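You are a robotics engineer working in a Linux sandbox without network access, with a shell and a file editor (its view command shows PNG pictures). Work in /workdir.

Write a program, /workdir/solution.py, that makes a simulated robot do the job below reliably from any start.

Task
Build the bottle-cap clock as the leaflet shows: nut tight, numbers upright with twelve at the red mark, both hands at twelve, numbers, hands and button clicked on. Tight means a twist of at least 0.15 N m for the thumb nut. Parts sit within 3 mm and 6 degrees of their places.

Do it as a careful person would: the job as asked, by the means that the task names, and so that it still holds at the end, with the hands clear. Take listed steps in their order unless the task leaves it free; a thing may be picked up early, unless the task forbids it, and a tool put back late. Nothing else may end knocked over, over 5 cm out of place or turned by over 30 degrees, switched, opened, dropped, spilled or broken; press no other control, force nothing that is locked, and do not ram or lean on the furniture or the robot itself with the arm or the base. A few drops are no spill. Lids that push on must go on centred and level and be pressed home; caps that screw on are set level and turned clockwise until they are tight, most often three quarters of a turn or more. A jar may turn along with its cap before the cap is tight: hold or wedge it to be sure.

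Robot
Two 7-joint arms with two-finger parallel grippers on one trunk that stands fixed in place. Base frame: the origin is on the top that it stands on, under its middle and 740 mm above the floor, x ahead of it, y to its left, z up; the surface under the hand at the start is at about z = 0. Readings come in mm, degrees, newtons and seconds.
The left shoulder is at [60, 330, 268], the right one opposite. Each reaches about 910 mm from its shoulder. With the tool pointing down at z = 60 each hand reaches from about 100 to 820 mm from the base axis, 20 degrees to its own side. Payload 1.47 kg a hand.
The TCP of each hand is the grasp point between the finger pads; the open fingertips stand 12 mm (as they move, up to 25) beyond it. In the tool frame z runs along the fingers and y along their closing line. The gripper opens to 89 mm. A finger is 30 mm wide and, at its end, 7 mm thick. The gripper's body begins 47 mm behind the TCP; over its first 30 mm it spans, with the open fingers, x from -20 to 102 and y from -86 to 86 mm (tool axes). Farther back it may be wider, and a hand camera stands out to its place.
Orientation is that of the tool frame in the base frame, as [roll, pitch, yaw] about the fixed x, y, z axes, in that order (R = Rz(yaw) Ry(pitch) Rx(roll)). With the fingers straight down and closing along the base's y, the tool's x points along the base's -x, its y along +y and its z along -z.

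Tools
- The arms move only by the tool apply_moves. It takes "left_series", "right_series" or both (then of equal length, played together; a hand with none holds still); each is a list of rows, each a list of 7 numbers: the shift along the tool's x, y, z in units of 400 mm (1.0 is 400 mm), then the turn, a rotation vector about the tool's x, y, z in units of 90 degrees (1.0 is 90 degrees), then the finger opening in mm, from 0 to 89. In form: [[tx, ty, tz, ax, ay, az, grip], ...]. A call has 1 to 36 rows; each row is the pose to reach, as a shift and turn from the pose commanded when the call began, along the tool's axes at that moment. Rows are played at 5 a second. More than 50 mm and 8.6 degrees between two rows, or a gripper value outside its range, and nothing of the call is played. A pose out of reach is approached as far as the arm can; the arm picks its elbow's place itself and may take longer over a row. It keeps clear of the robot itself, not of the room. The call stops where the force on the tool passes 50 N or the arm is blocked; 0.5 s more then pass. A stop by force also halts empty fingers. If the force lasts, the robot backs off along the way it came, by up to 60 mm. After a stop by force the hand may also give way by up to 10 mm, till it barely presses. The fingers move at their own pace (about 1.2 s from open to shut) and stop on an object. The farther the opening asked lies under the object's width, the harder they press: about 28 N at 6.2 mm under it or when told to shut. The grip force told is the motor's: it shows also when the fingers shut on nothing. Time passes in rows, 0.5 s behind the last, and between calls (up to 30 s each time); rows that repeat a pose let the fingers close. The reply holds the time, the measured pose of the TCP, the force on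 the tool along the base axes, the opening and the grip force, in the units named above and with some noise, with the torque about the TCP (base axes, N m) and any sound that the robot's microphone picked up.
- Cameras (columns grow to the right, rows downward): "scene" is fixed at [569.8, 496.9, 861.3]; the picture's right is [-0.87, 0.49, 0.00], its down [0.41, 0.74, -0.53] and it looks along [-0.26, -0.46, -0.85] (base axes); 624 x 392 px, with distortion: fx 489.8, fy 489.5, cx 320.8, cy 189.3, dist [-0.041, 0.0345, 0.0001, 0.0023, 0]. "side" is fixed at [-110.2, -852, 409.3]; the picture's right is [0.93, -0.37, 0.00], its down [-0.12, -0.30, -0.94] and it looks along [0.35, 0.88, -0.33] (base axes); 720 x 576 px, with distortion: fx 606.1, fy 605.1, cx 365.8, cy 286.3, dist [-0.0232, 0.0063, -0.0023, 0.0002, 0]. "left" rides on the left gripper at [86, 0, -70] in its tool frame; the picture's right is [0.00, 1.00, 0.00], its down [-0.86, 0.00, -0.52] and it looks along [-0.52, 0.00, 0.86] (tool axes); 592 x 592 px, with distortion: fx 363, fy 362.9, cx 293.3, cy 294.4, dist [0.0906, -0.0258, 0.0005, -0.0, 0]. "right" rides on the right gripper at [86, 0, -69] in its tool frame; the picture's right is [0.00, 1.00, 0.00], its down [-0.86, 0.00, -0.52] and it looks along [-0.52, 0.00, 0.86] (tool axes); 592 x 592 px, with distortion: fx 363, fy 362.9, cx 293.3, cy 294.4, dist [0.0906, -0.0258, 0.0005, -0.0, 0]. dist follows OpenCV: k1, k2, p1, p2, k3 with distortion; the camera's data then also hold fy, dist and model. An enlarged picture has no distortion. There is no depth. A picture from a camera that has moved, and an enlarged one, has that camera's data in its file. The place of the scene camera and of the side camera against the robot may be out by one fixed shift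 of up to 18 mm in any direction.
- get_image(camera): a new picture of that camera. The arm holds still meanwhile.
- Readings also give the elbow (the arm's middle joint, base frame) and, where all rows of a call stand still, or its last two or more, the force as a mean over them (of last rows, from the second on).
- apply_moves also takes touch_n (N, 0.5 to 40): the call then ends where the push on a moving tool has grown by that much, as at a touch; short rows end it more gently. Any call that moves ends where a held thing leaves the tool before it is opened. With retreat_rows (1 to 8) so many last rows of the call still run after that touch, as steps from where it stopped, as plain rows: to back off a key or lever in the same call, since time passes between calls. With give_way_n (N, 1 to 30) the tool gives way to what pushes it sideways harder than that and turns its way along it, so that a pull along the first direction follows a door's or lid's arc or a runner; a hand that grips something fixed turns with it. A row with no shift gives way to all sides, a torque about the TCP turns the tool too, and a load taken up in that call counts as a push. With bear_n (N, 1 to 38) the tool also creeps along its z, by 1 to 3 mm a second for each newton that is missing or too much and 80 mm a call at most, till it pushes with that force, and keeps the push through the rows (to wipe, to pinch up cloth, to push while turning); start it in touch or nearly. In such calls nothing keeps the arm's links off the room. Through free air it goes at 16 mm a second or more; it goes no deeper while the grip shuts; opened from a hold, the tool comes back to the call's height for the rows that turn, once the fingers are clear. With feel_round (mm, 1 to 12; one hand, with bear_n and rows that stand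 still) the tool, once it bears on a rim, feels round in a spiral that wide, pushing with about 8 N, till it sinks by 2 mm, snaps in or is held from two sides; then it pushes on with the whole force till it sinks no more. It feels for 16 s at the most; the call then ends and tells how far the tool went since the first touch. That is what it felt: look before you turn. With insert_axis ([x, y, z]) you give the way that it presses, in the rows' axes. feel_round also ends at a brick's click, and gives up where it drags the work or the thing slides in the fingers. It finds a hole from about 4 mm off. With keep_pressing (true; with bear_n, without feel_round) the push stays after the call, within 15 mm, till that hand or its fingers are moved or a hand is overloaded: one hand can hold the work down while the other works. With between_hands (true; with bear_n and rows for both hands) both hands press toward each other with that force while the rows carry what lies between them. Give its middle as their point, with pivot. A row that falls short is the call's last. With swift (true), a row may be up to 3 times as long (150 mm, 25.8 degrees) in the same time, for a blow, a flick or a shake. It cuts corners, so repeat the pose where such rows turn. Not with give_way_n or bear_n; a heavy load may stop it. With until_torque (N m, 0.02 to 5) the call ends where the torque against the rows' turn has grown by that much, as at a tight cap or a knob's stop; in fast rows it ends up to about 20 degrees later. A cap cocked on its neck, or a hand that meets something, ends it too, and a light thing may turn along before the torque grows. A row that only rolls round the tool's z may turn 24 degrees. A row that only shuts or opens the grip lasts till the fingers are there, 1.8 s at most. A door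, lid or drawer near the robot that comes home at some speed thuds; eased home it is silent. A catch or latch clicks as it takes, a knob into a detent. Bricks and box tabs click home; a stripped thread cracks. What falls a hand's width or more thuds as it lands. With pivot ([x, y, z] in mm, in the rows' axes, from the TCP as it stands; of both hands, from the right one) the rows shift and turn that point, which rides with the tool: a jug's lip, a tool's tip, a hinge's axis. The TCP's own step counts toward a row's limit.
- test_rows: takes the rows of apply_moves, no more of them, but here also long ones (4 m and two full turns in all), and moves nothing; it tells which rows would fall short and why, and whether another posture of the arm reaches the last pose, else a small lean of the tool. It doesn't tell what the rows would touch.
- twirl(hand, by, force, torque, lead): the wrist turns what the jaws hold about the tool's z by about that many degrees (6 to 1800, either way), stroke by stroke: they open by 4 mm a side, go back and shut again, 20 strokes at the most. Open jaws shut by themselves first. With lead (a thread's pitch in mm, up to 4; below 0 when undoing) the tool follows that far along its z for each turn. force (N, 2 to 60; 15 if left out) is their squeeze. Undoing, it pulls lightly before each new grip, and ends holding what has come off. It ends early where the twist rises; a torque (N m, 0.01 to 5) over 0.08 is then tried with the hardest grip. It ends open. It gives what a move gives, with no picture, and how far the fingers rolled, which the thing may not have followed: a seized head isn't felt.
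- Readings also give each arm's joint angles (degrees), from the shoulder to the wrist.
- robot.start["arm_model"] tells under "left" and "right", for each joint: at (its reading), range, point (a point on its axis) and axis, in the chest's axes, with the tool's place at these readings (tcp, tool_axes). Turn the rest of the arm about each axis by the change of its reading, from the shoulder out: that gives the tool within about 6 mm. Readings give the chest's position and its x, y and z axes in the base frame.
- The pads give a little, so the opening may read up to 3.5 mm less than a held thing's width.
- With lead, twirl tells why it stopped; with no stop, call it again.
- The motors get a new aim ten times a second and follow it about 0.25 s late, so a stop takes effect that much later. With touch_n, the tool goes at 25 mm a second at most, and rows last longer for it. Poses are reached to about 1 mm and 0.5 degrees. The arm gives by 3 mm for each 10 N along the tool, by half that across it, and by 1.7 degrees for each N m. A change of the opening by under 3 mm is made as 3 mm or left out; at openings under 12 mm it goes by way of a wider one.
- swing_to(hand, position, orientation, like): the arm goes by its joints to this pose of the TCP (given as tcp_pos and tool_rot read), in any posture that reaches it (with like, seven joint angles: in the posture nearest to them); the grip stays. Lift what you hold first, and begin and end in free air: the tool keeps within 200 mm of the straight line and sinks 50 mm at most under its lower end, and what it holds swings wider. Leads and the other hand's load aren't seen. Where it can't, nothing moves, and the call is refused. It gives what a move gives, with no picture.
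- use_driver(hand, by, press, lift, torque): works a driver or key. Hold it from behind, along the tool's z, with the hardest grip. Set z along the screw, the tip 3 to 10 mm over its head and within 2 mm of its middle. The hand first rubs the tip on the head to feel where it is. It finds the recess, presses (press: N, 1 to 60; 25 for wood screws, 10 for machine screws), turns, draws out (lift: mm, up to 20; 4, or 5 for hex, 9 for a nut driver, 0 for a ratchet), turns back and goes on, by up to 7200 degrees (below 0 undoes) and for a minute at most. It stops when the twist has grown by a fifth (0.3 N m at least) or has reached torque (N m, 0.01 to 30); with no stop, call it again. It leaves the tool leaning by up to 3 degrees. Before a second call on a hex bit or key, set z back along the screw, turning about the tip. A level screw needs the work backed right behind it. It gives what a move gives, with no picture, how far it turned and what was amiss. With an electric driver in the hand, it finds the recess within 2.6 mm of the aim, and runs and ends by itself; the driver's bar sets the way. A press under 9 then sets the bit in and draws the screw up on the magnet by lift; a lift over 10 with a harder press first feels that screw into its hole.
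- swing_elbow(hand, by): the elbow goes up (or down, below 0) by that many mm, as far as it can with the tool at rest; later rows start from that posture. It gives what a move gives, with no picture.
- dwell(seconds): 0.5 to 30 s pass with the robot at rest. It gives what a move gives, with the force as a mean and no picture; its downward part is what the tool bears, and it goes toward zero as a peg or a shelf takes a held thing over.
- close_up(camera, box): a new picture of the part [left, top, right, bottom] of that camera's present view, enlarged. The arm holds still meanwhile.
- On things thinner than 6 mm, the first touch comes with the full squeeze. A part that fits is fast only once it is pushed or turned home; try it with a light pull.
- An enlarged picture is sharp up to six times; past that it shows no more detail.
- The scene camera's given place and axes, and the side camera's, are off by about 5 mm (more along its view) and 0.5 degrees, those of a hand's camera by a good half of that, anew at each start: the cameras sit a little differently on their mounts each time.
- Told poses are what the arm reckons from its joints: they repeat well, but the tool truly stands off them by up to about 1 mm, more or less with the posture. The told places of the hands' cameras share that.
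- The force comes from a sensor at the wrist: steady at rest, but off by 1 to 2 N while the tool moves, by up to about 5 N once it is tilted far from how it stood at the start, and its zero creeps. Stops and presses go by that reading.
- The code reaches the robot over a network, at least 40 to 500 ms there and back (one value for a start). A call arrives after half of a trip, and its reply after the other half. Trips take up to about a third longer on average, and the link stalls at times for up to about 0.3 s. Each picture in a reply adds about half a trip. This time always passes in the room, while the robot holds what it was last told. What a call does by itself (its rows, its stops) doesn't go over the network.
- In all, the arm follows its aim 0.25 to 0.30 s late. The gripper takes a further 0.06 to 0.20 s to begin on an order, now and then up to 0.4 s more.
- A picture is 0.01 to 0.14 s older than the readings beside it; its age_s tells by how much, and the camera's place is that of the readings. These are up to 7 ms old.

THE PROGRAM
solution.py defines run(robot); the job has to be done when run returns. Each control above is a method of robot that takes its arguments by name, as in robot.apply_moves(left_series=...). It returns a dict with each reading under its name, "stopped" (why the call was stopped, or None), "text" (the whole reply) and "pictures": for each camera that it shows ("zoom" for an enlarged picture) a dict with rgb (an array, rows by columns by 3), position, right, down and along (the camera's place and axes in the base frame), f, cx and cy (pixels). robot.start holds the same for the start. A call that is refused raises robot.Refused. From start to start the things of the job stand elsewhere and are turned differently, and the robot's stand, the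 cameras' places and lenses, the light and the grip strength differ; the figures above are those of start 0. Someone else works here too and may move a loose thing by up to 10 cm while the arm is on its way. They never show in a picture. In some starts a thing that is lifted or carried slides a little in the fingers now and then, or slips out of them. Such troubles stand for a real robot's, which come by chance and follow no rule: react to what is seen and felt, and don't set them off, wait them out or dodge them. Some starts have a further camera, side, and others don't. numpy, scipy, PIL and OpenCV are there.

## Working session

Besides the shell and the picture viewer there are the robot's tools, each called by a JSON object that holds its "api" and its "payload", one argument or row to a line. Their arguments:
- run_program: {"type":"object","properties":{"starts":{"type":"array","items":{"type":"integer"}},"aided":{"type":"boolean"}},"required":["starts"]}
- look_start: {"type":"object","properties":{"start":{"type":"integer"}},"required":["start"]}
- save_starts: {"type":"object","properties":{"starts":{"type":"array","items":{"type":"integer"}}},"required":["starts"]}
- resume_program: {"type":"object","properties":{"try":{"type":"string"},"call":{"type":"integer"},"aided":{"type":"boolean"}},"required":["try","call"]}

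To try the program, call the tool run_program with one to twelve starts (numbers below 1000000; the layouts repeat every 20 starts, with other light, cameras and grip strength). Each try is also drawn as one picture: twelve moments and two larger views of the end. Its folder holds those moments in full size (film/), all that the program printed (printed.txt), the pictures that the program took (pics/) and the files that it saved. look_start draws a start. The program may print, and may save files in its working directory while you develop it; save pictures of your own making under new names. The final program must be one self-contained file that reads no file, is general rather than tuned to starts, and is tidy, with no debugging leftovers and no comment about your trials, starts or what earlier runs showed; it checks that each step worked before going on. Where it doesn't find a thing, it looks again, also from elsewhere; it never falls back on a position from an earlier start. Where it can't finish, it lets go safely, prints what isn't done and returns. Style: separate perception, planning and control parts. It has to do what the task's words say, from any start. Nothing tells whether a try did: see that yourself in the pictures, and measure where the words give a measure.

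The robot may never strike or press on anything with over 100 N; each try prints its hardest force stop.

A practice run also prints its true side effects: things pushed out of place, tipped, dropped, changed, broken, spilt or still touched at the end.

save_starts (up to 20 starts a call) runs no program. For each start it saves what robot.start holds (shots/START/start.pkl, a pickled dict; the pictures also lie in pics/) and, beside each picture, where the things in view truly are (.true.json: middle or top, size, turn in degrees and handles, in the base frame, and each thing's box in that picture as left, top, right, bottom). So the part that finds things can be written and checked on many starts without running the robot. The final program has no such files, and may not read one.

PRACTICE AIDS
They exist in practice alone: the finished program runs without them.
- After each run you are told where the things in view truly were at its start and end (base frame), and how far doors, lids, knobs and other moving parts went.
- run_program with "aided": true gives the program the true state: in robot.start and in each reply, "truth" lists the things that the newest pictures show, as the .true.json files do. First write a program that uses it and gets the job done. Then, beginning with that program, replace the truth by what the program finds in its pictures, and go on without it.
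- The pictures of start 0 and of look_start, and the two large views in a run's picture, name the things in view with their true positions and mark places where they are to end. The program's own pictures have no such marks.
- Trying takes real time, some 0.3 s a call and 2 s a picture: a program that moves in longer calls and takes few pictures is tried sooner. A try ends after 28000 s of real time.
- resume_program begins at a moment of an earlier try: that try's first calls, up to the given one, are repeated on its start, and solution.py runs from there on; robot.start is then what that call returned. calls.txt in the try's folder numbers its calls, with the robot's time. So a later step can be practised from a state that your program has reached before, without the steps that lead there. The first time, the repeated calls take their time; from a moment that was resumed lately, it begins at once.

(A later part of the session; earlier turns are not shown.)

```bash
cd /workdir && cat src/p2_vision.py
```

```text
# ---------------------------------------------------------------------------
# Perception: pictures, colours and the fitting of shapes to edges
# ---------------------------------------------------------------------------

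TABLE_TINT = np.array([-0.23, -0.19])
HOUSING_SLOPE = 0.72  # Below this slope of its rays a camera may see its own gripper.

# For each paint: log(red / green), log(blue / green) and brightness, each as
# the four corners of a trapezoid of membership.
ANY = (-1e4, -1e3, 1e3, 1e4)
PAINTS = {
    "table": ((-0.6, -0.45, -0.16, -0.08), (-0.7, -0.5, -0.05, 0.05), ANY),
    "wood": ((0.04, 0.10, 0.45, 0.6), (-0.85, -0.7, -0.18, -0.1), ANY),
    "orange": ((0.19, 0.27, 0.5, 0.65), (-0.85, -0.7, -0.3, -0.2), ANY),
    "pale": ((-0.14, -0.08, 0.06, 0.12), (-0.3, -0.22, 0.15, 0.25), (70, 100, 300, 301)),
    "black": ((-0.19, -0.12, 0.14, 0.24), (-0.3, -0.14, 0.2, 0.3), (-2, -1, 80, 110)),
    "steel": ((-0.16, -0.1, 0.05, 0.1), (-0.16, -0.08, 0.3, 0.4), (35, 55, 300, 301)),
    "red": ((0.45, 0.7, 9, 10), (-0.6, -0.4, 0.3, 0.4), ANY),
    "blue": ((-10, -9, -0.15, -0.02), (0.1, 0.3, 9, 10), ANY),
    "yellow": ((-0.35, -0.2, 0.5, 0.7), (-10, -9, -0.8, -0.6), ANY),
    "teal": ((-10, -9, -0.6, -0.42), (-0.5, -0.4, 0.05, 0.15), ANY),
}


def log_tint(rgb):
    logs = np.log(rgb + 4)
    return logs[..., [0, 2]] - logs[..., 1:2]


@dataclass
class Lens:
    """What has been learnt about one hand's camera."""
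    offset: np.ndarray = field(default_factory=lambda: np.eye(4))
    cast: np.ndarray = field(default_factory=lambda: np.zeros(2))

    def learn_cast(self, view):
        tint = log_tint(view.smooth)[(view.paint("table") > 0.5) & view.clear]
        if len(tint) > 5000:
            self.cast = np.median(tint, axis=0) - TABLE_TINT


class View:
    """An undistorted picture of a hand's camera, and the fingers that stand in it."""

    def __init__(self, picture, lens, tool, fingers):
        self.rgb = picture["rgb"].astype(np.float32)
        self.smooth = cv2.GaussianBlur(self.rgb, (0, 0), 1.0)
        self.focal, self.centre = picture["f"], np.array([picture["cx"], picture["cy"]])
        self.told = told_pose(picture)
        self.lens, self.tool, self.fingers = lens, tool, fingers
        self.size = np.array(self.rgb.shape[1::-1])
        self.clear = ~self.cover(fingers, tool, grow=6)
        self.clear[max(0, round(self.centre[1] + HOUSING_SLOPE * self.focal)):] = False
        self._paints = {}

    @property
    def pose(self):
        return self.told @ self.lens.offset

    def pixels_of(self, in_camera):
        return in_camera[..., :2] / np.maximum(in_camera[..., 2:], 1.0) * self.focal + self.centre

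    def project(self, points):
        return self.pixels_of(carry(inverse(self.pose), points))

    def rays(self, pixels):
        flat = (np.asarray(pixels, float) - self.centre) / self.focal
        return unit(np.concatenate([flat, np.ones_like(flat[..., :1])], axis=-1)) @ self.pose[:3, :3].T

    def at_height(self, pixels, z):
        eye, rays = place_of(self.pose), self.rays(pixels)
        return eye + rays * (z - eye[2]) / rays[..., 2:]

    def scale(self, point):
        """Pixels for each mm at this point."""
        return self.focal / max(carry(inverse(self.pose), point)[2], 1.0)

    def contains(self, pixels, border=0):
        return np.all((pixels >= border) & (pixels <= self.size - 1 - border), axis=-1)

    def cover(self, solids, pose=np.eye(4), grow=0):
        """The pixels that these solids take up."""
        mask = np.zeros(self.size[::-1], np.uint8)
        for solid in solids:
            pixels = np.clip(self.project(carry(pose, solid.corners)), -3e4, 3e4)
            outline = cv2.convexHull(np.round(pixels).astype(np.int32))
            cv2.fillConvexPoly(mask, outline, 1)
            if grow:
                cv2.polylines(mask, [outline], True, 1, 2 * int(grow))
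        return mask > 0

    def paint(self, name):
        """How well each pixel matches a paint, from 0 to 1; glare washes out both a tint and the camera's cast."""
        if name not in self._paints:
            glare = np.interp(self.smooth[..., :2].min(axis=2, keepdims=True), (235, 250), (0, 1))
            tint = (log_tint(self.smooth) - self.lens.cast * (1 - glare)) * (1 + 0.9 * glare)
            channels = tint[..., 0], tint[..., 1], self.smooth[..., 1]
            fits = [np.interp(channel, corners, (0, 1, 1, 0))
                    for channel, corners in zip(channels, PAINTS[name])]
            self._paints[name] = np.prod(fits, axis=0).astype(np.float32)
        return self._paints[name]


def told_pose(picture):
    axes = np.c_[picture["right"], picture["down"], picture["along"]]
    return frame(picture["position"], Rotation.from_matrix(axes).as_matrix())


def sample(image, pixels, outside=0.0):
    """Bilinear values of an image at a two-dimensional array of pixels."""
    pixels = np.clip(pixels, -1e4, 1e4).astype(np.float32)
    return cv2.remap(image, pixels[..., 0], pixels[..., 1], cv2.INTER_LINEAR,
                     borderMode=cv2.BORDER_CONSTANT, borderValue=outside)


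@dataclass
class Edges:
    """Edge points of a shape in one view, and where the picture has them."""
    view: View
    points: np.ndarray
    normals: np.ndarray
    targets: np.ndarray
    weights: np.ndarray
    scale: float

    def misses(self, to_camera):
        """How far each point lies off its edge, in mm."""
        pixels = self.view.pixels_of(carry(to_camera, self.points))
        return np.sum((pixels - self.targets) * self.normals, axis=1) / self.scale


def edges_in_sight(view, shape, pose, others, outline_only):
    """The shape's edge points that the view can show, with their pixels and outward normals."""
    eye = place_of(view.pose)
    index, outline = shape.visible(carry(inverse(pose), eye))
    if outline_only:
        index = index[outline]
    for solids, where in ((view.fingers, view.tool), (others, np.eye(4))):
        for solid in solids:
            points = carry(inverse(where) @ pose, shape.points[index])
            index = index[~solid.hides(points, carry(inverse(where), eye), skin=0.0)]
    index = index[view.contains(view.project(carry(pose, shape.points[index])), border=4)]
    points = shape.points[index]
    pixels = view.project(carry(pose, points))
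    along = unit(view.project(carry(pose, points + 0.1 * shape.directions[index])) - pixels)
    normals = along[:, ::-1] * (1, -1)
    outside = points + 0.1 * (shape.normal_a[index] + shape.normal_b[index])
    outward = np.sum((view.project(carry(pose, outside)) - pixels) * normals, axis=1)
    return index, pixels, normals * np.where(outward < 0, -1, 1)[:, None]


def match_edges(view, shape, pose, reach, paint=None, others=()):
    """Looks for each edge point within reach (mm) of where the pose puts it.

    With a paint only the outline counts, and only where that paint ends.
    """
    index, pixels, normals = edges_in_sight(view, shape, pose, others, paint is not None)
    scale = view.scale(place_of(pose))
    if len(index) == 0:
        return Edges(view, np.zeros((0, 3)), normals, pixels, np.zeros(0), scale)
    span = max(reach * scale, 2.5)
    steps = np.arange(-math.ceil(span) - 3, math.ceil(span) + 4)
    across = pixels[:, None] + steps[None, :, None] * normals[:, None]
    along = (normals[:, ::-1] * (1, -1))[:, None]
    colours = np.mean([sample(view.smooth, across + k * along) for k in (-1.5, 0, 1.5)], axis=0)
    sharpness = np.linalg.norm(np.gradient(colours, axis=1), axis=2)
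    if paint is None:
        logs = np.log(colours + 20)
        cues = np.dstack([0.5 * logs[..., 1], logs[..., 0] - logs[..., 1], logs[..., 2] - logs[..., 1]])
        strength = np.linalg.norm(np.gradient(cues, axis=1), axis=2) / 0.03
        dip = np.maximum(np.gradient(np.gradient(colours[..., 1], axis=1), axis=1), 0)
        stroke = shape.stroke[index]
        strength[stroke], sharpness[stroke] = dip[stroke] / 3, dip[stroke]
    else:
        member = np.mean([sample(view.paint(paint), across + k * along) for k in (-1.5, 0, 1.5)], axis=0)
        strength = np.maximum(-ndimage.gaussian_filter1d(member, 1.5, axis=1, order=1), 0) / 0.08
    strength *= view.contains(across, border=2)
    peaks = (strength >= np.roll(strength, 1, axis=1)) & (strength >= np.roll(strength, -1, axis=1))
    merit = np.sqrt(strength) * peaks * np.exp(-(steps / span) ** 2) * (np.abs(steps) <= span)
    best = np.clip(merit.argmax(axis=1), 3, len(steps) - 4)
    rows = np.arange(len(index))
    weights = np.clip(strength[rows, best] - 0.2, 0, 1) * (merit.max(axis=1) > 0)
    near = best[:, None] + np.arange(-2, 3)
    best = near[rows, sharpness[rows[:, None], near].argmax(axis=1)]
    before, peak, after = (sharpness[rows, best + k] for k in (-1, 0, 1))
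    fraction = np.clip(0.5 * (after - before) / np.maximum(2 * peak - before - after, 1e-6), -0.5, 0.5)
    targets = pixels + (steps[best] + fraction)[:, None] * normals
    return Edges(view, shape.points[index], normals, targets, weights, scale)


def adjust(matches, to_camera, values, spread, tolerance):
    """Robust least squares of the edge misses; spread is each value's prior, 0 to hold it."""
    free = np.flatnonzero(spread)
    values = values.copy()
    trust = np.concatenate([m.weights * 25 / max(m.weights.sum(), 25) for m in matches]) / 0.1 ** 2

    def misses(trial):
        return np.concatenate([m.misses(to_camera(trial, m.view)) for m in matches])

    for _ in range(4):
        now = misses(values)
        slopes = np.array([(misses(values + 1e-3 * np.eye(len(values))[k]) - now) / 1e-3 for k in free])
        weighted = slopes * trust / (1 + (now / tolerance) ** 2) ** 2
        prior = 1 / spread[free] ** 2
        values[free] -= np.linalg.solve(weighted @ slopes.T + np.diag(prior),
                                        weighted @ now + prior * values[free])
    return values


def agreement(views, shape, pose, paint=None, others=()):
    """The share of the shape's edges that the views show in their place."""
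    found = total = 0
    for view in views:
        edges = match_edges(view, shape, pose, 2 * shape.play, paint, others)
        close = np.abs(edges.misses(inverse(view.pose) @ pose)) < max(shape.play, 1.5 / edges.scale)
        found += np.sum(close & (edges.weights > 0.1))
        total += len(close)
    return found / max(total, 12)


def fit(views, shape, guess, spread, reaches, paint=None, others=(), start=None):
    """The pose near the guess at which the shape's edges meet those of the views."""
    spread = np.array(spread, float)
    values = np.zeros(6) if start is None else six_of(inverse(guess) @ start)
    for reach in reaches:
        matches = [match_edges(view, shape, guess @ motion(values), reach, paint, others) for view in views]
        values = adjust(matches, lambda trial, view: inverse(view.pose) @ guess @ motion(trial),
                        values, spread, max(0.5 * reach, 1.0 / matches[0].scale))
    return guess @ motion(values)


def calibrate(views, shape, guess, own_poses, others):
    """Fits the views' lens and the pose of a shape that each view shows at its own pose; returns the pose."""
    lens = views[0].lens
    spread = np.array([8, 8, 0, 0.2, 0.2, 3, 4, 4, 4, 0.5, 0.5, 0.5])
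    values = np.r_[np.zeros(6), six_of(lens.offset)]

    def to_camera(trial, view):
        return inverse(view.told @ motion(trial[6:])) @ guess @ motion(trial[:6])

    matches = [match_edges(view, shape, pose, 0.6, None, others) for view, pose in zip(views, own_poses)]
    for tolerance in (10, 3, 1, 0.5):
        values = adjust(matches, to_camera, values, spread, tolerance)
    lens.offset = motion(values[6:])
    return guess @ motion(values[:6])
```

```bash
cd /workdir && cat src/p3_finding.py
```

```text
# ---------------------------------------------------------------------------
# Perception: finding the things of the kit and reading the caps
# ---------------------------------------------------------------------------

TABLE_X, TABLE_Y = (-40.0, 740.0), (-880.0, 760.0)
MAP_STEP, LABEL_STEP = 4.0, 0.3
WELL_SEEN, FULLY_SEEN, PLAINLY_SEEN = 0.55, 0.72, 0.9  # shares of a part's edges


def map_grid(x_range=TABLE_X, y_range=TABLE_Y, step=MAP_STEP):
    """Points on the plane z = 0, as an array of x by y by 3."""
    x, y = np.meshgrid(np.arange(*x_range, step), np.arange(*y_range, step), indexing="ij")
    return np.dstack([x, y, np.zeros_like(x)])


def paint_map(views, paint, grid):
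    """For each point of the grid: 1 where the views show the paint, -1 where not, 0 where they show nothing."""
    total = seen = 0
    for view in views:
        pixels = view.project(grid)
        clear = sample(view.clear.astype(np.float32), pixels)
        total, seen = total + clear * (2 * sample(view.paint(paint), pixels) - 1), seen + clear
    return total / np.maximum(seen, 1)


def match_pattern(views, thing, grid, yaws, allowed=True):
    """How well at best the thing's pattern shows on the grid, from -1 to 1, and at which level pose."""
    maps = [paint_map(views, patch.paint, grid + patch.z * UP) for patch in thing.pattern]
    half = math.ceil((0.71 * thing.size + 20) / MAP_STEP)
    best = -1.0, None
    for yaw in yaws:
        score = 0
        for patch, image in zip(thing.pattern, maps):
            kernel = np.zeros((2 * half + 1, 2 * half + 1), np.float32)
            cells = np.round(patch.points @ turn(z=yaw)[:2, :2].T / MAP_STEP).astype(int) + half
            np.add.at(kernel, tuple(cells.T), patch.weight / len(cells))
            score = score + cv2.filter2D(image, -1, kernel, borderType=cv2.BORDER_CONSTANT)
        score = np.where(allowed, score, -9) / sum(abs(patch.weight) for patch in thing.pattern)
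        cell = np.unravel_index(score.argmax(), score.shape)
        if score[cell] > best[0]:
            best = float(score[cell]), frame(grid[cell]) @ turn(z=yaw)
    return best


def find_large(views, thing, height=0.0, taken=()):
    """The level pose of a large thing anywhere on the table, but not on the taken solids; or None."""
    grid = map_grid()
    allowed = np.ones(grid.shape[:2], bool)
    for solid in taken:
        allowed &= solid.distance(grid + solid.corners[:, 2].mean() * UP) > 30
    period = 90 if thing in (CRADLE, DIAL) else 180
    score, pose = match_pattern(views, thing, grid + height * UP, np.arange(-period / 2, period / 2, 5), allowed)
    if score < 0.4:
        return None
    return fit(views, thing.shape, pose, (6, 6, 0, 0, 0, 3), (8, 5, 3, 2))


def find_near(view, thing, guess, held=False):
    """The pose of a large thing within a few cm and degrees of the guess, as one view has it; held keeps it level."""
    (x, y, z), span = place_of(guess), 0.71 * thing.size + 50
    grid = map_grid((x - span, x + span), (y - span, y + span)) + z * UP
    near = np.linalg.norm(grid - (x, y, z), axis=2) < 35
    pose = match_pattern([view], thing, grid, yaw_of(guess) + np.arange(-6, 7, 3), near)[1]
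    spread = (6, 6, 0, 0, 0, 3) if held else (6, 6, 8, 1, 1, 3)
    return fit([view], thing.shape, pose, spread, (7, 5, 3.5, 2.5, 1.5, 1, 0.6))


def facing_right_way(views, thing, pose):
    """Of the four quarter turns of a square thing, the one at which the views show its front."""
    def likeness(turned):
        return sum(patch.weight * paint_map(views, patch.paint, carry(turned, [
            np.c_[patch.points, np.full(len(patch.points), patch.z)]])).mean() for patch in thing.front)

    return max((pose @ spin for spin in turns(90)), key=likeness)


def find_papers(views, taken):
    """Wedges, side by side, that hold the leaflet and the card, which lean back behind the work."""
    grid = map_grid((470, TABLE_X[1]))
    pale = paint_map(views, "pale", grid) > 0.3
    for view in views:
        pale &= sample(view.cover(taken, grow=12).astype(np.float32), view.project(grid)) == 0
    pale = ndimage.binary_opening(ndimage.binary_closing(pale, iterations=3), np.ones((8, 8)))
    wedges = []
    for first in range(0, grid.shape[1], 10):
        points = grid[:, first:first + 10][pale[:, first:first + 10]]
        if len(points):
            foot = points[:, 0].min() - MAP_STEP
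            wedges.append(Solid([(foot + x, y, z) for x, z in ((0, 0), (200, 0), (160, 300))
                                 for y in (points[:, 1].min() - MAP_STEP, points[:, 1].max() + MAP_STEP)]))
    return wedges


@dataclass
class Blob:
    """A patch of a part's paint in one view, and how much it looks like the part."""
    view: View
    outline: np.ndarray
    middle: np.ndarray
    merit: float


def blobs_of(view, part, known, height):
    """Patches of about the part's paint and size that none of the known solids accounts for."""
    open_view = view.clear & ~view.cover(known, grow=3)
    gap = max(1, round(0.5 * view.scale(view.at_height(view.size / 2, height))))
    mask = cv2.morphologyEx(((view.paint(part.paint) > 0.5) & open_view).astype(np.uint8), cv2.MORPH_CLOSE,
                            np.ones((2 * gap + 1, 2 * gap + 1)))
    slopes = np.gradient(np.log(view.smooth + 20), axis=(0, 1))
    sharp = ndimage.maximum_filter(np.sqrt(np.square(slopes).sum(axis=(0, 3))), 3) / 0.1
    sharp = np.minimum(sharp, 1) * ndimage.minimum_filter(open_view, 5, mode="constant")
    whole = sum(solid.hull.area for solid in part.shape.solids[:part.painted]) / 4
    blobs = []
    for outline in cv2.findContours(mask, cv2.RETR_EXTERNAL, cv2.CHAIN_APPROX_NONE)[0]:
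        moments, outline = cv2.moments(outline), outline[:, 0]
        if moments["m00"] > 4:
            middle = np.array([moments["m10"], moments["m01"]]) / moments["m00"]
            point = view.at_height(middle, height)
            share = (moments["m00"] + len(outline) / 2) / view.scale(point) ** 2 / whole
            if 0.25 < share < 2.6 and TABLE_X[0] < point[0] < TABLE_X[1] and view.rays(middle)[2] < -0.4:
                solidity = moments["m00"] / cv2.contourArea(cv2.convexHull(outline))
                merit = sharp[outline[:, 1], outline[:, 0]].mean() ** 2 * min(solidity / 0.7, 1)
                blobs.append(Blob(view, outline, middle, merit * math.exp(-math.log(share / 1.2) ** 2 / 2)))
    return blobs


def triangulate(views, pixels):
    """The point nearest to the rays through one pixel of each view."""
    across = [np.eye(3) - np.outer(ray, ray) for ray in map(View.rays, views, pixels)]
    return np.linalg.lstsq(sum(across), sum(a @ place_of(view.pose) for a, view in zip(across, views)), rcond=None)[0]


@functools.lru_cache(maxsize=None)
def orientations(spin_step):
    """Rotations about 15 degrees apart in the direction of z, and spin_step apart about it."""
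    leans = [turn(z=azimuth) @ turn(y=tilt) for tilt in range(0, 181, 15)
             for azimuth in np.linspace(0, 360, max(1, round(24 * math.sin(math.radians(tilt)))), endpoint=False)]
    return np.array([lean @ spin for lean in leans for spin in turns(spin_step)])


def silhouette_overlaps(blob, part, poses):
    """How well the part's silhouette at each pose covers the blob once their middles meet, and the shifts for that."""
    side = 64
    zoom = side / (1.7 * part.size * blob.view.scale(poses[0][:3, 3]))

    def drawn(outlines, middle):
        image = np.zeros((side, side), np.uint8)
        for outline in outlines:
            cv2.fillPoly(image, [np.round(((outline - middle) * zoom + side / 2) * 16).astype(np.int32)], 1, shift=4)
        return image

    seen = drawn([blob.outline], blob.middle)
    corners = [blob.view.project(solid.corners @ poses[:, :3, :3].transpose(0, 2, 1) + poses[:, None, :3, 3])
               for solid in part.shape.solids[:part.painted]]
    overlaps, shifts = [], []
    for pixels in zip(*corners):
        hulls = [cv2.convexHull(points.astype(np.float32))[:, 0] for points in pixels]
        moments = np.sum([[cv2.moments(hull)[key] for key in ("m10", "m01", "m00")] for hull in hulls], axis=0)
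        middle = moments[:2] / moments[2]
        model = drawn(hulls, middle)
        overlaps.append(cv2.countNonZero(model & seen) / cv2.countNonZero(model | seen))
        shifts.append(blob.middle - middle)
    return np.array(overlaps), np.array(shifts)


def pose_from_blobs(blobs, part, others):
    """The part's pose, however it lies, from its blobs in two or more views; None if they don't show it."""
    views = [blob.view for blob in blobs]
    centre = triangulate(views, [blob.middle for blob in blobs])
    core = np.mean([solid.corners.mean(axis=0) for solid in part.shape.solids[:part.painted]], axis=0)
    round_part = part.period < 360 or part.number
    poses = frame(centre) @ orientations(360 if round_part else 15) @ frame(-core)
    overlaps, shifts = zip(*(silhouette_overlaps(blob, part, poses) for blob in blobs))
    ranking = np.argsort(-np.mean(overlaps, axis=0))
    chosen = [next(index for index in ranking if tilt_of(poses[index]) < 1)]
    for index in ranking[:60]:
        if len(chosen) < 4 and all(gap_between(poses[index], poses[other])[1] > 25 for other in chosen[1:]):
            chosen.append(index)
    spins = turns(90) if part is MOVEMENT else [np.eye(4), turn(z=15)] if part is NUT else [np.eye(4)]
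    body = Shape(part.shape.solids[:part.painted])
    best = 1.2, None
    for (index, tipping), side in itertools.product(zip(chosen, (0, 12, 12, 12)), (np.eye(4), part.turned_over(np.eye(4)))):
        moved = triangulate(views, [view.project(centre) + shifted[index] for view, shifted in zip(views, shifts)])
        guess = frame(moved - centre) @ poses[index] @ side
        rough = fit(views, body, guess, (3, 3, 3, tipping, tipping, 12), (4, 3, 2, 1.5, 1), part.paint, others)
        for spin in spins:
            pose, shown = refine(views, part, rough @ spin, (2, 2, 2, 4, 4, 6), 2 if part is MOVEMENT else 1, others)
            sunk = max(0, -2 - carry(pose, part.corners)[:, 2].min())
            merit = shown + np.mean([silhouette_overlaps(blob, part, pose[None])[0] for blob in blobs]) - sunk / 10
            if merit > best[0]:
                best = merit, pose
    return best[1]


def pose_in_fingers(view, part, guess, middle):
    """The pose of a held part, which may have slid about the middle of the grip, and the share of it that shows."""
    def refined(start):
        return refine([view], part, start, (1.5, 1.5, 0.5, 3, 3, 4), 2)

    pivot = frame(middle, view.tool[:3, :3])
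    slides = [pivot @ motion(sign * step) @ inverse(pivot)
              for step in np.diag((4, 0, 3, 9, 9, 9)) if step.any() for sign in (1, -1)]
    pose, shown = refined(guess)
    for _ in range(4):
        if shown > PLAINLY_SEEN:
            break
        best = max((refined(slide @ pose) for slide in slides), key=lambda found: found[1])
        if best[1] < shown + 0.04:
            break
        pose, shown = best
    return refined(pose) if gap_between(guess, pose)[1] > 3 else (pose, shown)


def hand_on_shaft(view, hand, seat, others):
    """The pose of a hand that hangs at any turn on the shaft, and the share of it that shows.

    A loose hand rests above its seat, and its blade droops.
    """
    reach = hand.corners[:, 0].max()
    along = np.arange(13, reach - 5, 2.0)
    probes = np.array([[(x, y, 1.4) for x in along] for y in (0, -9, 9)])
    shows = np.where(view.clear, view.paint(hand.paint) - 0.5, 0).astype(np.float32)
    found = []
    for height, droop in ((0, 0), (2, 0), (2, 5), (7, 3)):
        poses = [shift(z=height) @ seat @ spin @ turn(y=droop) for spin in turns(1.5)]
        blade, *flanks = np.array([sample(shows, view.project(carry(pose, probes))).mean(axis=1) for pose in poses]).T
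        guess = poses[ndimage.uniform_filter1d(2 * blade - sum(flanks), 7, mode="wrap").argmax()]
        pose, shown = refine([view], hand, guess, (0.7, 0.7, 1.5, 3, 3, 5), 3, others)
        in_view = sample(view.clear.astype(np.float32), view.project(carry(pose, probes[:1]))).mean()
        found.append((pose, shown if in_view > 0.6 else 0.0))
    return max(found, key=lambda result: result[1])


def refine(views, part, guess, spread, reach, others=()):
    """The part's pose within reach of the guess, and the share of its edges that show there."""
    reaches = [step for step in (3, 2, 1.4, 1, 0.7, 0.5, 0.4) if step <= reach]
    if not part.label:
        pose = fit(views, part.shape, guess, spread, reaches, None, others)
        return pose, share_shown(views, part.shape, pose, None, others)
    facing = [view for view in views if faces(guess, view) > 0.4]
    if facing:
        score, start = match_label(facing[0], part, guess, reach + 3)
        guess = frame(place_of(guess), start[:3, :3])
        pose = fit(facing, part.label, guess, spread, (0.7, 0.5, 0.4, 0.3), None, others, start)
        return pose, share_shown(facing, part.label, pose, None, others) if score > 0.65 else 0.0
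    pose = fit(views, part.shape, guess, spread, [*reaches[:-2], 1], part.paint, others)
    inside = [sample(view.paint(part.paint), view.project(carry(pose, [circle(6, CAP_TOP)]))).mean()
              for view in views if faces(pose, view) < -0.6]
    if np.mean(inside or [1]) < 0.3:
        return pose, 0.0
    return pose, 0.5 + 0.3 * share_shown(views, part.shape, pose, part.paint, others)


def faces(pose, view):
    """How squarely the top of a thing faces the camera, from -1 to 1."""
    return unit(place_of(view.pose) - place_of(pose)) @ pose[:3, 2]


def share_shown(views, shape, pose, paint, others):
    """The share of a shape's edges that show; between several views the arm's own errors are allowed for."""
    if len(views) == 1:
        return agreement(views, shape, pose, paint, others)
    own_poses = [fit([view], shape, pose, (0.3, 0.3, 0.3, 0, 0, 0), (1, 0.5), paint, others) for view in views]
    return np.mean([agreement([view], shape, own, paint, others) for view, own in zip(views, own_poses)])


@functools.lru_cache(maxsize=None)
def label_kernels(number):
    """The disc of a label, and for each 5 degrees of turn its print with mean 0 and length 1."""
    half = round(10.2 / LABEL_STEP)
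    disc = (np.hypot(*np.mgrid[-half:half + 1, -half:half + 1]) <= half).astype(np.float32)
    kernels = []
    for spin in turns(5):
        ink = np.zeros(disc.shape, np.uint8)
        outlines = [np.round((carry(spin, outline)[:, 1::-1] / LABEL_STEP + half) * 16).astype(np.int32)
                    for outline in number_outlines(number)]
        ink = cv2.GaussianBlur(cv2.fillPoly(ink, outlines, 255, shift=4).astype(np.float32), (0, 0), 0.8)
        kernel = (ink[disc > 0].mean() - ink) * disc
        kernels.append((spin, kernel / length(kernel)))
    return disc, kernels


def match_label(view, cap, guess, reach):
    """How well at best the cap's number shows within reach of the guess, from 0 to 1, and at which pose."""
    disc, kernels = label_kernels(cap.number)
    span = (len(disc) // 2 + round(reach / LABEL_STEP)) * LABEL_STEP
    grid = map_grid(*[(-span, span + LABEL_STEP / 2)] * 2, LABEL_STEP)
    image = sample(view.smooth.max(axis=2), view.project(carry(guess, grid + CAP_TOP * UP))) + 10
    paper = cv2.morphologyEx(image, cv2.MORPH_CLOSE, cv2.getStructuringElement(cv2.MORPH_ELLIPSE, (15, 15)))
    image = 200 * (image / paper - 1)
    sums, squares = (cv2.matchTemplate(values, disc, cv2.TM_CCORR) for values in (image, image * image))
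    contrast = np.sqrt(np.maximum(squares - sums ** 2 / disc.sum(), 25 * disc.sum()))
    best = 0.0, guess
    for spin, kernel in kernels:
        score = cv2.matchTemplate(image, kernel, cv2.TM_CCORR) / contrast
        row, column = np.unravel_index(score.argmax(), score.shape)
        if score[row, column] > best[0]:
            best = float(score[row, column]), guess @ frame(grid[row + len(disc) // 2, column + len(disc) // 2]) @ spin
    return best


def read_tray(view, tray, caps):
    """The poses of those of the caps that the view shows on the tray's posts."""
    matches = [[match_label(view, cap, tray @ frame(place), 5) for place in TRAY_PLACES] for cap in caps]
    pairs = zip(*linear_sum_assignment([[score for score, _ in row] for row in matches], maximize=True))
    return {caps[row]: matches[row][column][1] for row, column in pairs if matches[row][column][0] > 0.75}


def bare_table(views, grid):
    """For each point of the grid, how far the nearest spot is that the views don't show as bare table."""
    bare = ndimage.binary_closing(paint_map(views, "table", grid) > 0)
    return ndimage.distance_transform_edt(bare) * MAP_STEP
```

```bash
cd /workdir && cat src/p4_planning.py
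```

```text
# ---------------------------------------------------------------------------
# Planning: what an arm reaches, what is in the way, and how to take a part
# ---------------------------------------------------------------------------

GRASP_ROOM, RELEASE_ROOM = 8.0, 4.0
HOVER, HEADROOM = 35.0, 7.0
MOST_CHECKS = 1500


class Chain:
    """The joints of one arm, as the robot describes them."""

    def __init__(self, start, side):
        model = start["arm_model"][side]
        chest = frame(start["chest position"], np.array(start["chest axes"]).T)
        self.rest, self.limits = np.array(model["at"]), np.array(model["range"])
        self.points = carry(chest, model["point"])
        self.axes = unit(np.array(model["axis"]) @ chest[:3, :3].T)
        self.tool = chest @ frame(model["tcp"], Rotation.from_matrix(np.array(model["tool_axes"]).T).as_matrix())
        self.foot = self.points[0] * (1, 1, 0)
        self.roll_sense = -np.sign(self.axes[6] @ self.tool[:3, 2])

    def forward(self, angles):
        """The tool's pose, and a point on each joint's axis with that axis."""
        swings = Rotation.from_rotvec(self.axes * (angles - self.rest)[:, None], degrees=True).as_matrix()
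        pose, points, axes = np.eye(4), [], []
        for point, axis, swing in zip(self.points, self.axes, swings):
            points.append(carry(pose, point))
            axes.append(pose[:3, :3] @ axis)
            pose = pose @ frame(point - swing @ point, swing)
        return pose @ self.tool, np.array(points), np.array(axes)

    def solve(self, tool):
        """Joint angles for a tool pose, with the elbow up and room to spare; None out of reach."""
        azimuth, *_, roll = self.polar(tool)
        angles = np.array([azimuth * self.axes[0, 2], 0, 0, 110, 0, 70, self.roll_sense * roll])
        spare = np.array([5, 5, 5, 3, 5, 5, 10])
        for _ in range(30):
            pose, points, axes = self.forward(angles)
            miss = np.r_[(place_of(tool) - place_of(pose)) / 300, np.radians(six_of(tool @ inverse(pose))[3:])]
            if length(miss) < 1e-3:
                return angles
            slopes = np.vstack([np.cross(axes, place_of(pose) - points).T / 300, axes.T])
            slopes[:, 2] = 0
            step = slopes.T @ np.linalg.solve(slopes @ slopes.T + 1e-4 * np.eye(6), miss)
            angles = angles + np.degrees(step) * min(1, 0.5 / np.abs(step).max())
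            angles = np.clip(angles, self.limits[:, 0] + spare, self.limits[:, 1] - spare)
        return None

    def polar(self, tool, angles=None):
        """A tool pose as azimuth, radius and height about the foot, two angles of lean and the roll."""
        x, y, z = place_of(tool) - self.foot
        azimuth = bearing((x, y))
        local = turn(z=-azimuth) @ tool @ turn(x=180)
        lean = unit(np.cross(UP, local[:3, 2])) * tilt_of(local)
        roll = yaw_of(turn(*-lean) @ local)
        if angles is not None:
            roll = self.roll_sense * angles[6] + wrap(roll - self.roll_sense * angles[6])
        return np.array([azimuth, math.hypot(x, y), z, lean[0], lean[1], roll])

    def from_polar(self, values):
        azimuth, radius, z, lean_x, lean_y, roll = values
        return (frame(self.foot) @ turn(z=azimuth) @ shift(radius, 0, z) @ turn(lean_x, lean_y)
                @ turn(z=roll) @ turn(x=180))


class Bench:
    """Where the things on the table are known to be, and which parts are fitted."""

    def __init__(self, chains):
        self.poses, self.fitted = {}, []
        self.robot = [turned_body([(60, 0), (60, 330)], 12, centre)
                      for centre in [(10, 0)] + [chain.foot[:2] for chain in chains]]
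        self.papers, self.stands, self.bare_spots = [], [], []

    def solids(self, thing):
        return [solid.moved(self.poses[thing]) for solid in thing.shape.solids]

    def obstacles(self, without=None):
        return (self.robot + self.papers + self.stands
                + [solid for thing in self.poses if thing is not without for solid in self.solids(thing)])

    def near(self, point, without, within=150):
        """The solids that may hide something at the point."""
        return [solid for solid in self.obstacles(without) if solid.distance(point) < within and solid.high[2] > point[2]]

    def lookalikes(self, part):
        """Solids in which the part's paint may show without being the part."""
        solids = [solid for thing in self.poses if isinstance(thing, Part) and thing not in (part, DIAL)
                  for solid in self.solids(thing)]
        if DIAL in self.poses and part.paint == "red":
            solids.append(prism(RED_MARK[:, :2], (DIAL_FACE - 1, DIAL_FACE)).moved(self.poses[DIAL]))
        return self.robot + self.papers + solids

    def move_board(self, pose):
        """Takes a new pose for the board; what is fitted moves along."""
        change = pose @ inverse(self.poses[DIAL])
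        for part in {DIAL, *self.fitted}:
            self.poses[part] = change @ self.poses[part]

    def seat(self, part):
        """The pose in which the part is to end."""
        base = self.poses[CRADLE if part in (MOVEMENT, DIAL) else DIAL]
        if part is MOVEMENT:
            x, y = 0, 0
        elif part.number:
            x, y, _ = peg_place(part.number)
        else:
            x, y, _ = carry(inverse(base) @ self.poses[MOVEMENT], (0, 0, 45))
        return base @ shift(x, y, SEATS[part].height)

    def free_spots(self, part, point, count=3):
        """Places on the bare table, near a point, with room for the part and the fingers."""
        obstacles, spots = self.obstacles(part), []
        for spot in sorted(self.bare_spots, key=lambda spot: length(spot - point)):
            if (len(spots) < count and all(length(spot - other) > 70 for other in spots)
                    and min(solid.distance(spot + 5 * UP) for solid in obstacles) > 40 + part.size / 3):
                spots.append(spot)
        return spots


@dataclass
class Cloud:
    """Points on a moving thing, each with the room that it needs."""
    points: np.ndarray
    radii: np.ndarray

    @staticmethod
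    def around(solids, step, radius):
        points = np.vstack([solid.skin(step) for solid in solids])
        return Cloud(points, np.full(len(points), float(radius)))

    def moved(self, pose):
        return Cloud(carry(pose, self.points), self.radii)

    def __add__(self, other):
        return Cloud(np.vstack([self.points, other.points]), np.r_[self.radii, other.radii])

    def clearance(self, obstacles, enough=12.0):
        """The least distance to the table and the obstacles, up to enough."""
        least = min(enough, (self.points[:, 2] - self.radii).min())
        low = self.points - (self.radii + enough)[:, None]
        high = self.points + (self.radii + enough)[:, None]
        lowest, highest = low.min(axis=0), high.max(axis=0)
        for solid in obstacles:
            if np.all(solid.low < highest) and np.all(solid.high > lowest):
                near = np.flatnonzero(low[:, 2] < solid.high[2])
                near = near[np.all((low[near] < solid.high) & (high[near] > solid.low), axis=1)]
                if len(near):
                    least = min(least, (solid.distance(self.points[near]) - self.radii[near]).min())
        return least

    def room_below(self, obstacles, margin):
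        """How far the points can sink and still keep a margin."""
        depth = 0.0
        for _ in range(8):
            step = self.moved(shift(z=-depth)).clearance(obstacles, 40) - margin
            if step < 1:
                break
            depth += step
        return depth


@functools.lru_cache(maxsize=None)
def finger_cloud(opening, room=0):
    """The fingers at an opening, and opened by room from there."""
    clouds = [Cloud.around(finger_solids(width, fingertip(opening)), 2.5, 0) for width in {opening, opening + room}]
    cloud = functools.reduce(Cloud.__add__, clouds)
    behind = fingertip(opening) - cloud.points[:, 2]
    keep = (behind < 12) | (np.arange(len(behind)) % 5 == 0)
    return Cloud(cloud.points[keep], np.interp(behind[keep], (12, 30), (0, 4)))


@functools.lru_cache(maxsize=None)
def body_cloud(opening):
    return Cloud.around(body_solids(opening), 12, 8)


@functools.lru_cache(maxsize=None)
def part_cloud(part):
    return Cloud.around(part.shape.solids, max(2.0, np.ptp(part.corners) / 25), 0)


def arm_fits(chain, tool, opening, obstacles):
    """Whether the arm can hold the tool there with its body, wrist and forearm clear."""
    if body_cloud(round(opening)).moved(tool).clearance(obstacles) < 0:
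        return False
    angles = chain.solve(tool)
    if angles is None:
        return False
    points = chain.forward(angles)[1]
    forearm = Cloud(np.linspace(points[3], points[5], 8), np.full(8, 62.0))
    return forearm.clearance([solid for solid in obstacles if solid.distance(chain.foot + UP) > 0]) >= 0


def tool_fits(chain, tool, opening, obstacles):
    return (finger_cloud(round(opening)).moved(tool).clearance(obstacles) > 8
            and arm_fits(chain, tool, opening, obstacles))


def parking_pose(chain, bench):
    """High up and to the arm's own side of the cradle."""
    side = np.sign(chain.foot[1])
    aside = np.clip(side * bench.poses[CRADLE][1, 3] + 150, 0, 250) if CRADLE in bench.poses else 0
    return chain.from_polar((side * math.degrees(math.asin(aside / 290)), 290, 330, 0, 0, 0))


def overhead_pose(arm, eye):
    """The tool pose at which the camera looks straight down from the eye, with the fingers on its far side."""
    for spin in sorted(range(-180, 180, 10), key=abs):
        tool = frame(eye, axes_from(-UP, heading(90 + spin))) @ inverse(arm.mount)
        if arm.chain.solve(tool) is not None:
            return tool
    raise Trouble(f"the {arm.side} camera cannot look down from {eye}")


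def vantages(arm, point, height, wanted_roll, visited, obstacles):
    """Yields tool poses near a roll, each unlike the others, that show the point from a side not yet visited."""
    chain, (ahead, _, behind) = arm.chain, place_of(arm.mount)
    azimuth, stands, offered = bearing(point - chain.foot), [], []

    def sight(tool):
        return unit(place_of(tool @ arm.mount) - point)

    for roll, lean, slant in itertools.product(range(-150, 151, 15), (0, -15, 15, -30, 30), (25, 10, 35)):
        tool = (pointing_down(point, azimuth + roll, lean)
                @ shift(x=(height - behind) * math.tan(math.radians(slant)) - ahead, z=-height))
        alike = sum(max(0, 0.5 - length(sight(tool) - sight(other))) for other in visited)
        stands.append((abs(roll - wanted_roll) / 60 + abs(slant - 25) / 30 + strain(chain, tool) + 8 * alike, tool))
    for _, tool in sorted(stands, key=lambda stand: stand[0])[:200]:
        if all(wrists_apart(tool, other) for other in offered) and tool_fits(chain, tool, arm.opening, obstacles):
            offered.append(tool)
            yield tool


def wrists_apart(tool, other):
    return length(carry(tool, (0, 0, -250)) - carry(other, (0, 0, -250))) > 35


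def routes(chain, start, angles, goal, cloud, obstacles, low=False):
    """Clear ways between two tool poses, the low ones first: up, round the arm's foot and down.

    If low is asked for, the first way follows the tops of what it passes over.
    """
    first, last = chain.polar(start, angles), chain.polar(goal, chain.solve(goal))
    change = np.abs(last - first)
    count = max(1, math.ceil(max(change[0] * max(first[1], last[1]) / 1400, change[1] / 25, *(change[3:] / 8))))
    wanted = min(10, *(cloud.moved(pose).clearance(obstacles) - 1 for pose in (start, goal)))
    line, top = np.linspace(first, last, 2 * count + 1), max(first[2], last[2])
    heights = [np.minimum(line[:, 2] + 80, top), line[:, 2]] + [top + rise for rise in (0, 20, 45, 80, 130, 200)]
    for height, bulge in itertools.product(heights[0 if change[2] > 20 else 2:], (0, -60, 60)):
        way = line.copy()
        way[:, 2] = height
        way[:, 1] += bulge * np.sin(np.linspace(0, math.pi, len(way)))
        poses = [chain.from_polar(values) for values in way]
        if all(cloud.moved(pose).clearance(obstacles) >= wanted for pose in poses):
            if low:
                dips = np.array([cloud.moved(pose).room_below(obstacles, HEADROOM) for pose in poses])
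                dips = ndimage.minimum_filter1d(dips, 5)
                dips[[0, -1]] = np.minimum(dips, way[:, 2] - line[:, 2])[[0, -1]]
                yield [shift(z=-dip) @ pose for dip, pose in zip(dips[::2], poses[::2])] + [goal]
                low = False
            yield poses[::2] + [goal]


@dataclass
class Plan:
    """How to move a part: the grip, the tool's pose on the part, where that is to end, and the room to open."""
    chain: Chain
    grip: Grip
    grasp: np.ndarray
    target: np.ndarray
    room: float


def grasp_on(grip, hold, lean, aside=0.0, depth=0.0):
    """The tool's pose on a part; the middle of the band lies aside on the pads and depth behind their tips."""
    return (hold @ shift(z=np.mean(grip.band)) @ turn(x=180) @ turn(y=lean)
            @ shift(x=-aside, z=depth - fingertip(grip.width)))


@functools.lru_cache(maxsize=None)
def seatings(grip, lean):
    """Places for a part on the pads as (cost, aside, depth), those that hold it best first."""
    line = np.linspace((0, 0, grip.band[0]), (0, 0, grip.band[1]), 12)
    options = []
    for aside, depth in itertools.product((0, -5, 5, -9, 9, -11.5, 11.5), np.arange(-1, 8, 0.5)):
        x, _, z = carry(inverse(grasp_on(grip, np.eye(4), lean, aside, depth)), line).T
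        inside = np.minimum(PAD_HALF_WIDTH - np.abs(x), fingertip(grip.width) - z)
        held = np.clip(inside / 2.5, 0, 1).mean()
        if held > 0.35:
            options.append((2 * (1 - held) + 0.03 * abs(aside) + 0.02 * depth, aside, depth))
    return sorted(options)


def fixed_targets(part, seat):
    """The poses in which a part is let go in its seat."""
    poses = [shift(z=SEATS[part].drop) @ seat @ spin for spin in turns(part.period)]
    return lambda chain, grasp: [(0, pose) for pose in poses]


def resting_targets(part, spots, tilt, leeway, most_drop):
    """Poses in which a part can be let go over one of the spots, within leeway of a tilt."""
    corners, middle, body = part.corners, part.middle, body_cloud(round(part.width + GRASP_ROOM))

    def targets(chain, grasp):
        options = []
        for lean in range(-60, 61, 5):
            pose = pointing_down((0, 0, 0), 0, lean) @ inverse(grasp)
            if abs(tilt_of(pose) - tilt) <= leeway:
                pose = shift(*-carry(pose, middle)[:2], -carry(pose, corners)[:, 2].min()) @ pose
                drop = max(0, 2 - body.moved(pose @ grasp).clearance(()))
                options += [(abs(tilt_of(pose) - tilt) / 8 + height / 3, lean, shift(z=height) @ pose)
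                            for height in (drop, drop + 3) if height <= most_drop]
        options.sort(key=lambda option: option[0] + lean_strain(abs(option[1])))
        return [(cost + 0.2 * rank, frame(spot) @ turn(z=bearing(spot - chain.foot) + roll) @ pose)
                for cost, _, pose in options[:5] for rank, spot in enumerate(spots) for roll in (0, 90, -90, 150)]

    return targets


def ways_to_rest(part, tilt):
    """How a part at this tilt may be set down, as (tilt, leeway, most drop), the best way first.

    What can't be set upright in one go is laid on its side, and what lies in
    a corner is at least brought into the open.
    """
    ways = [(0, part.topple, 3)]
    if tilt > 105 and not part.number:
        ways.append((90, 15, 3))
    if tilt > 60:
        ways += [(0, part.topple, 40), (90 if tilt < 135 and not part.number else 180, 30, 3)]
    return ways


def plan_moves(chains, part, source, targets, obstacles, most_effort):
    """Yields plans for taking a part from its source to one of the targets, the best first.

    targets(chain, grasp) lists (cost, pose of the part). The first chain is
    preferred. Candidates are only checked in full at the head of the queue.
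    """
    queue, order, checked = [], itertools.count(), 0
    spaces = {grip: Space(part, grip, obstacles) for grip in part.grips}
    holds = [(grip, hold) for grip in part.grips for hold in grip.holds]
    for chain, (grip, hold), lean in itertools.product(chains, holds, range(-180, 180, 10)):
        effort = strain(chain, source @ grasp_on(grip, hold, lean)) + 0.7 * (chain is not chains[0])
        if effort < most_effort:
            queue.append((effort + grip.cost + hindrance(part, hold), next(order), (chain, grip, hold, lean, None)))
    heapq.heapify(queue)
    while queue:
        cost, _, entry = heapq.heappop(queue)
        if isinstance(entry, Plan):
            yield entry
            continue
        chain, grip, hold, lean, target = entry
        grasp, space = grasp_on(grip, hold, lean), spaces[grip]
        if target is None:
            options = targets(chain, grasp)
            if options and space.best_seating(chain, hold, lean, [source]):
                for extra, target in options:
                    extra += strain(chain, target @ grasp)
                    heapq.heappush(queue, (cost + extra, next(order), (chain, grip, hold, lean, target)))
        elif checked < MOST_CHECKS:
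            checked += 1
            best = space.best_seating(chain, hold, lean, [source, target])
            if best:
                heapq.heappush(queue, (cost + best[0] - 1.0, next(order), Plan(chain, grip, best[1], target, best[2])))


class Space:
    """The room that the obstacles leave to a hand that holds a part; answers are kept."""

    def __init__(self, part, grip, obstacles):
        self.part, self.grip, self.obstacles = part, grip, obstacles
        self.width, self.answers = round(grip.width), {}

    def recall(self, question, pose, decimals, work_out):
        key = question, (np.round(pose[:3] * (20, 20, 20, 1), decimals) + 0.0).tobytes()
        if key not in self.answers:
            self.answers[key] = work_out()
        return self.answers[key]

    def admits(self, chain, tool):
        """Whether the arm fits in there and on its way up from there."""
        return self.recall(chain, tool, 0, lambda: all(
            arm_fits(chain, shift(z=z) @ tool, self.width + GRASP_ROOM, self.obstacles) for z in (0, HOVER + 15)))

    def spare(self, tool, room):
        """How far the fingers stay from everything, shut or opened by room."""
        near = self.recall(None, frame(place_of(tool) / 20), 0, lambda: [
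            solid for solid in self.obstacles if solid.distance(place_of(tool)) < 130])
        return self.recall(room, tool, 1, lambda: finger_cloud(self.width, room).moved(tool).clearance(near, 1.5))

    def best_seating(self, chain, hold, lean, poses):
        """The firmest grasp that is clear at each pose of the part, as (cost, grasp, room to open at the first); or None."""
        grip, width, best = self.grip, self.width, None
        if not all(self.admits(chain, pose @ grasp_on(grip, hold, lean)) for pose in poses):
            return None
        middle = carry(hold, (0, 0, np.mean(grip.band)))
        own = [solid for solid in self.part.shape.solids if 0 < solid.distance(middle) < 60]
        tips = np.array([(x, y * width / 2, fingertip(width)) for x in (-16, 16) for y in (-1, 1)])
        for cost, aside, depth in seatings(grip, lean):
            if best and (cost >= best[0] or len(poses) == 1):
                break
            grasp = grasp_on(grip, hold, lean, aside, depth)
            if min(carry(pose @ grasp, tips)[:, 2].min() for pose in poses) < 0.8:
                continue
            spare = min(self.spare(pose @ grasp, RELEASE_ROOM) for pose in poses)
            fingers = carry(grasp, finger_cloud(width, RELEASE_ROOM).points)
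            if spare < 0.7 or any(solid.distance(fingers).min() < 0.7 for solid in own):
                continue
            if all(self.admits(chain, pose @ grasp) for pose in poses):
                for extra, room in ((0, GRASP_ROOM), (0.5, RELEASE_ROOM)):
                    least = min(spare, self.spare(poses[0] @ grasp, room))
                    total = cost + extra + 0.8 * (1.5 - least)
                    if least >= 0.7 and (best is None or total < best[0]):
                        best = total, grasp, room
        return best


def strain(chain, tool):
    """A cost for tool poses that lean, roll far, or lie near the ends of the arm's reach or near the other arm."""
    offset = place_of(tool) - chain.foot
    roll = abs(wrap(yaw_of(tool) - bearing(offset)))
    radius = length(offset[:2])
    lean = math.degrees(math.acos(min(1.0, max(-1.0, -tool[2, 2]))))
    from_other = length((place_of(tool) - 200 * tool[:3, 2] - chain.foot * (1, -1, 0))[:2])
    return (lean_strain(lean) + 0.3 * (roll / 180) ** 2 + max(radius - 620, 250 - radius, 0) / 150
            + max(260 - from_other, 0) / 40)


def lean_strain(lean):
    return lean / 15 + (max(lean - 40, 0) / 20) ** 2


def hindrance(part, hold):
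    """A cost for holds in which the camera sees little of a hand's blade."""
    return 0.3 * abs(hold[1, 0]) if part in HANDS else 0
```

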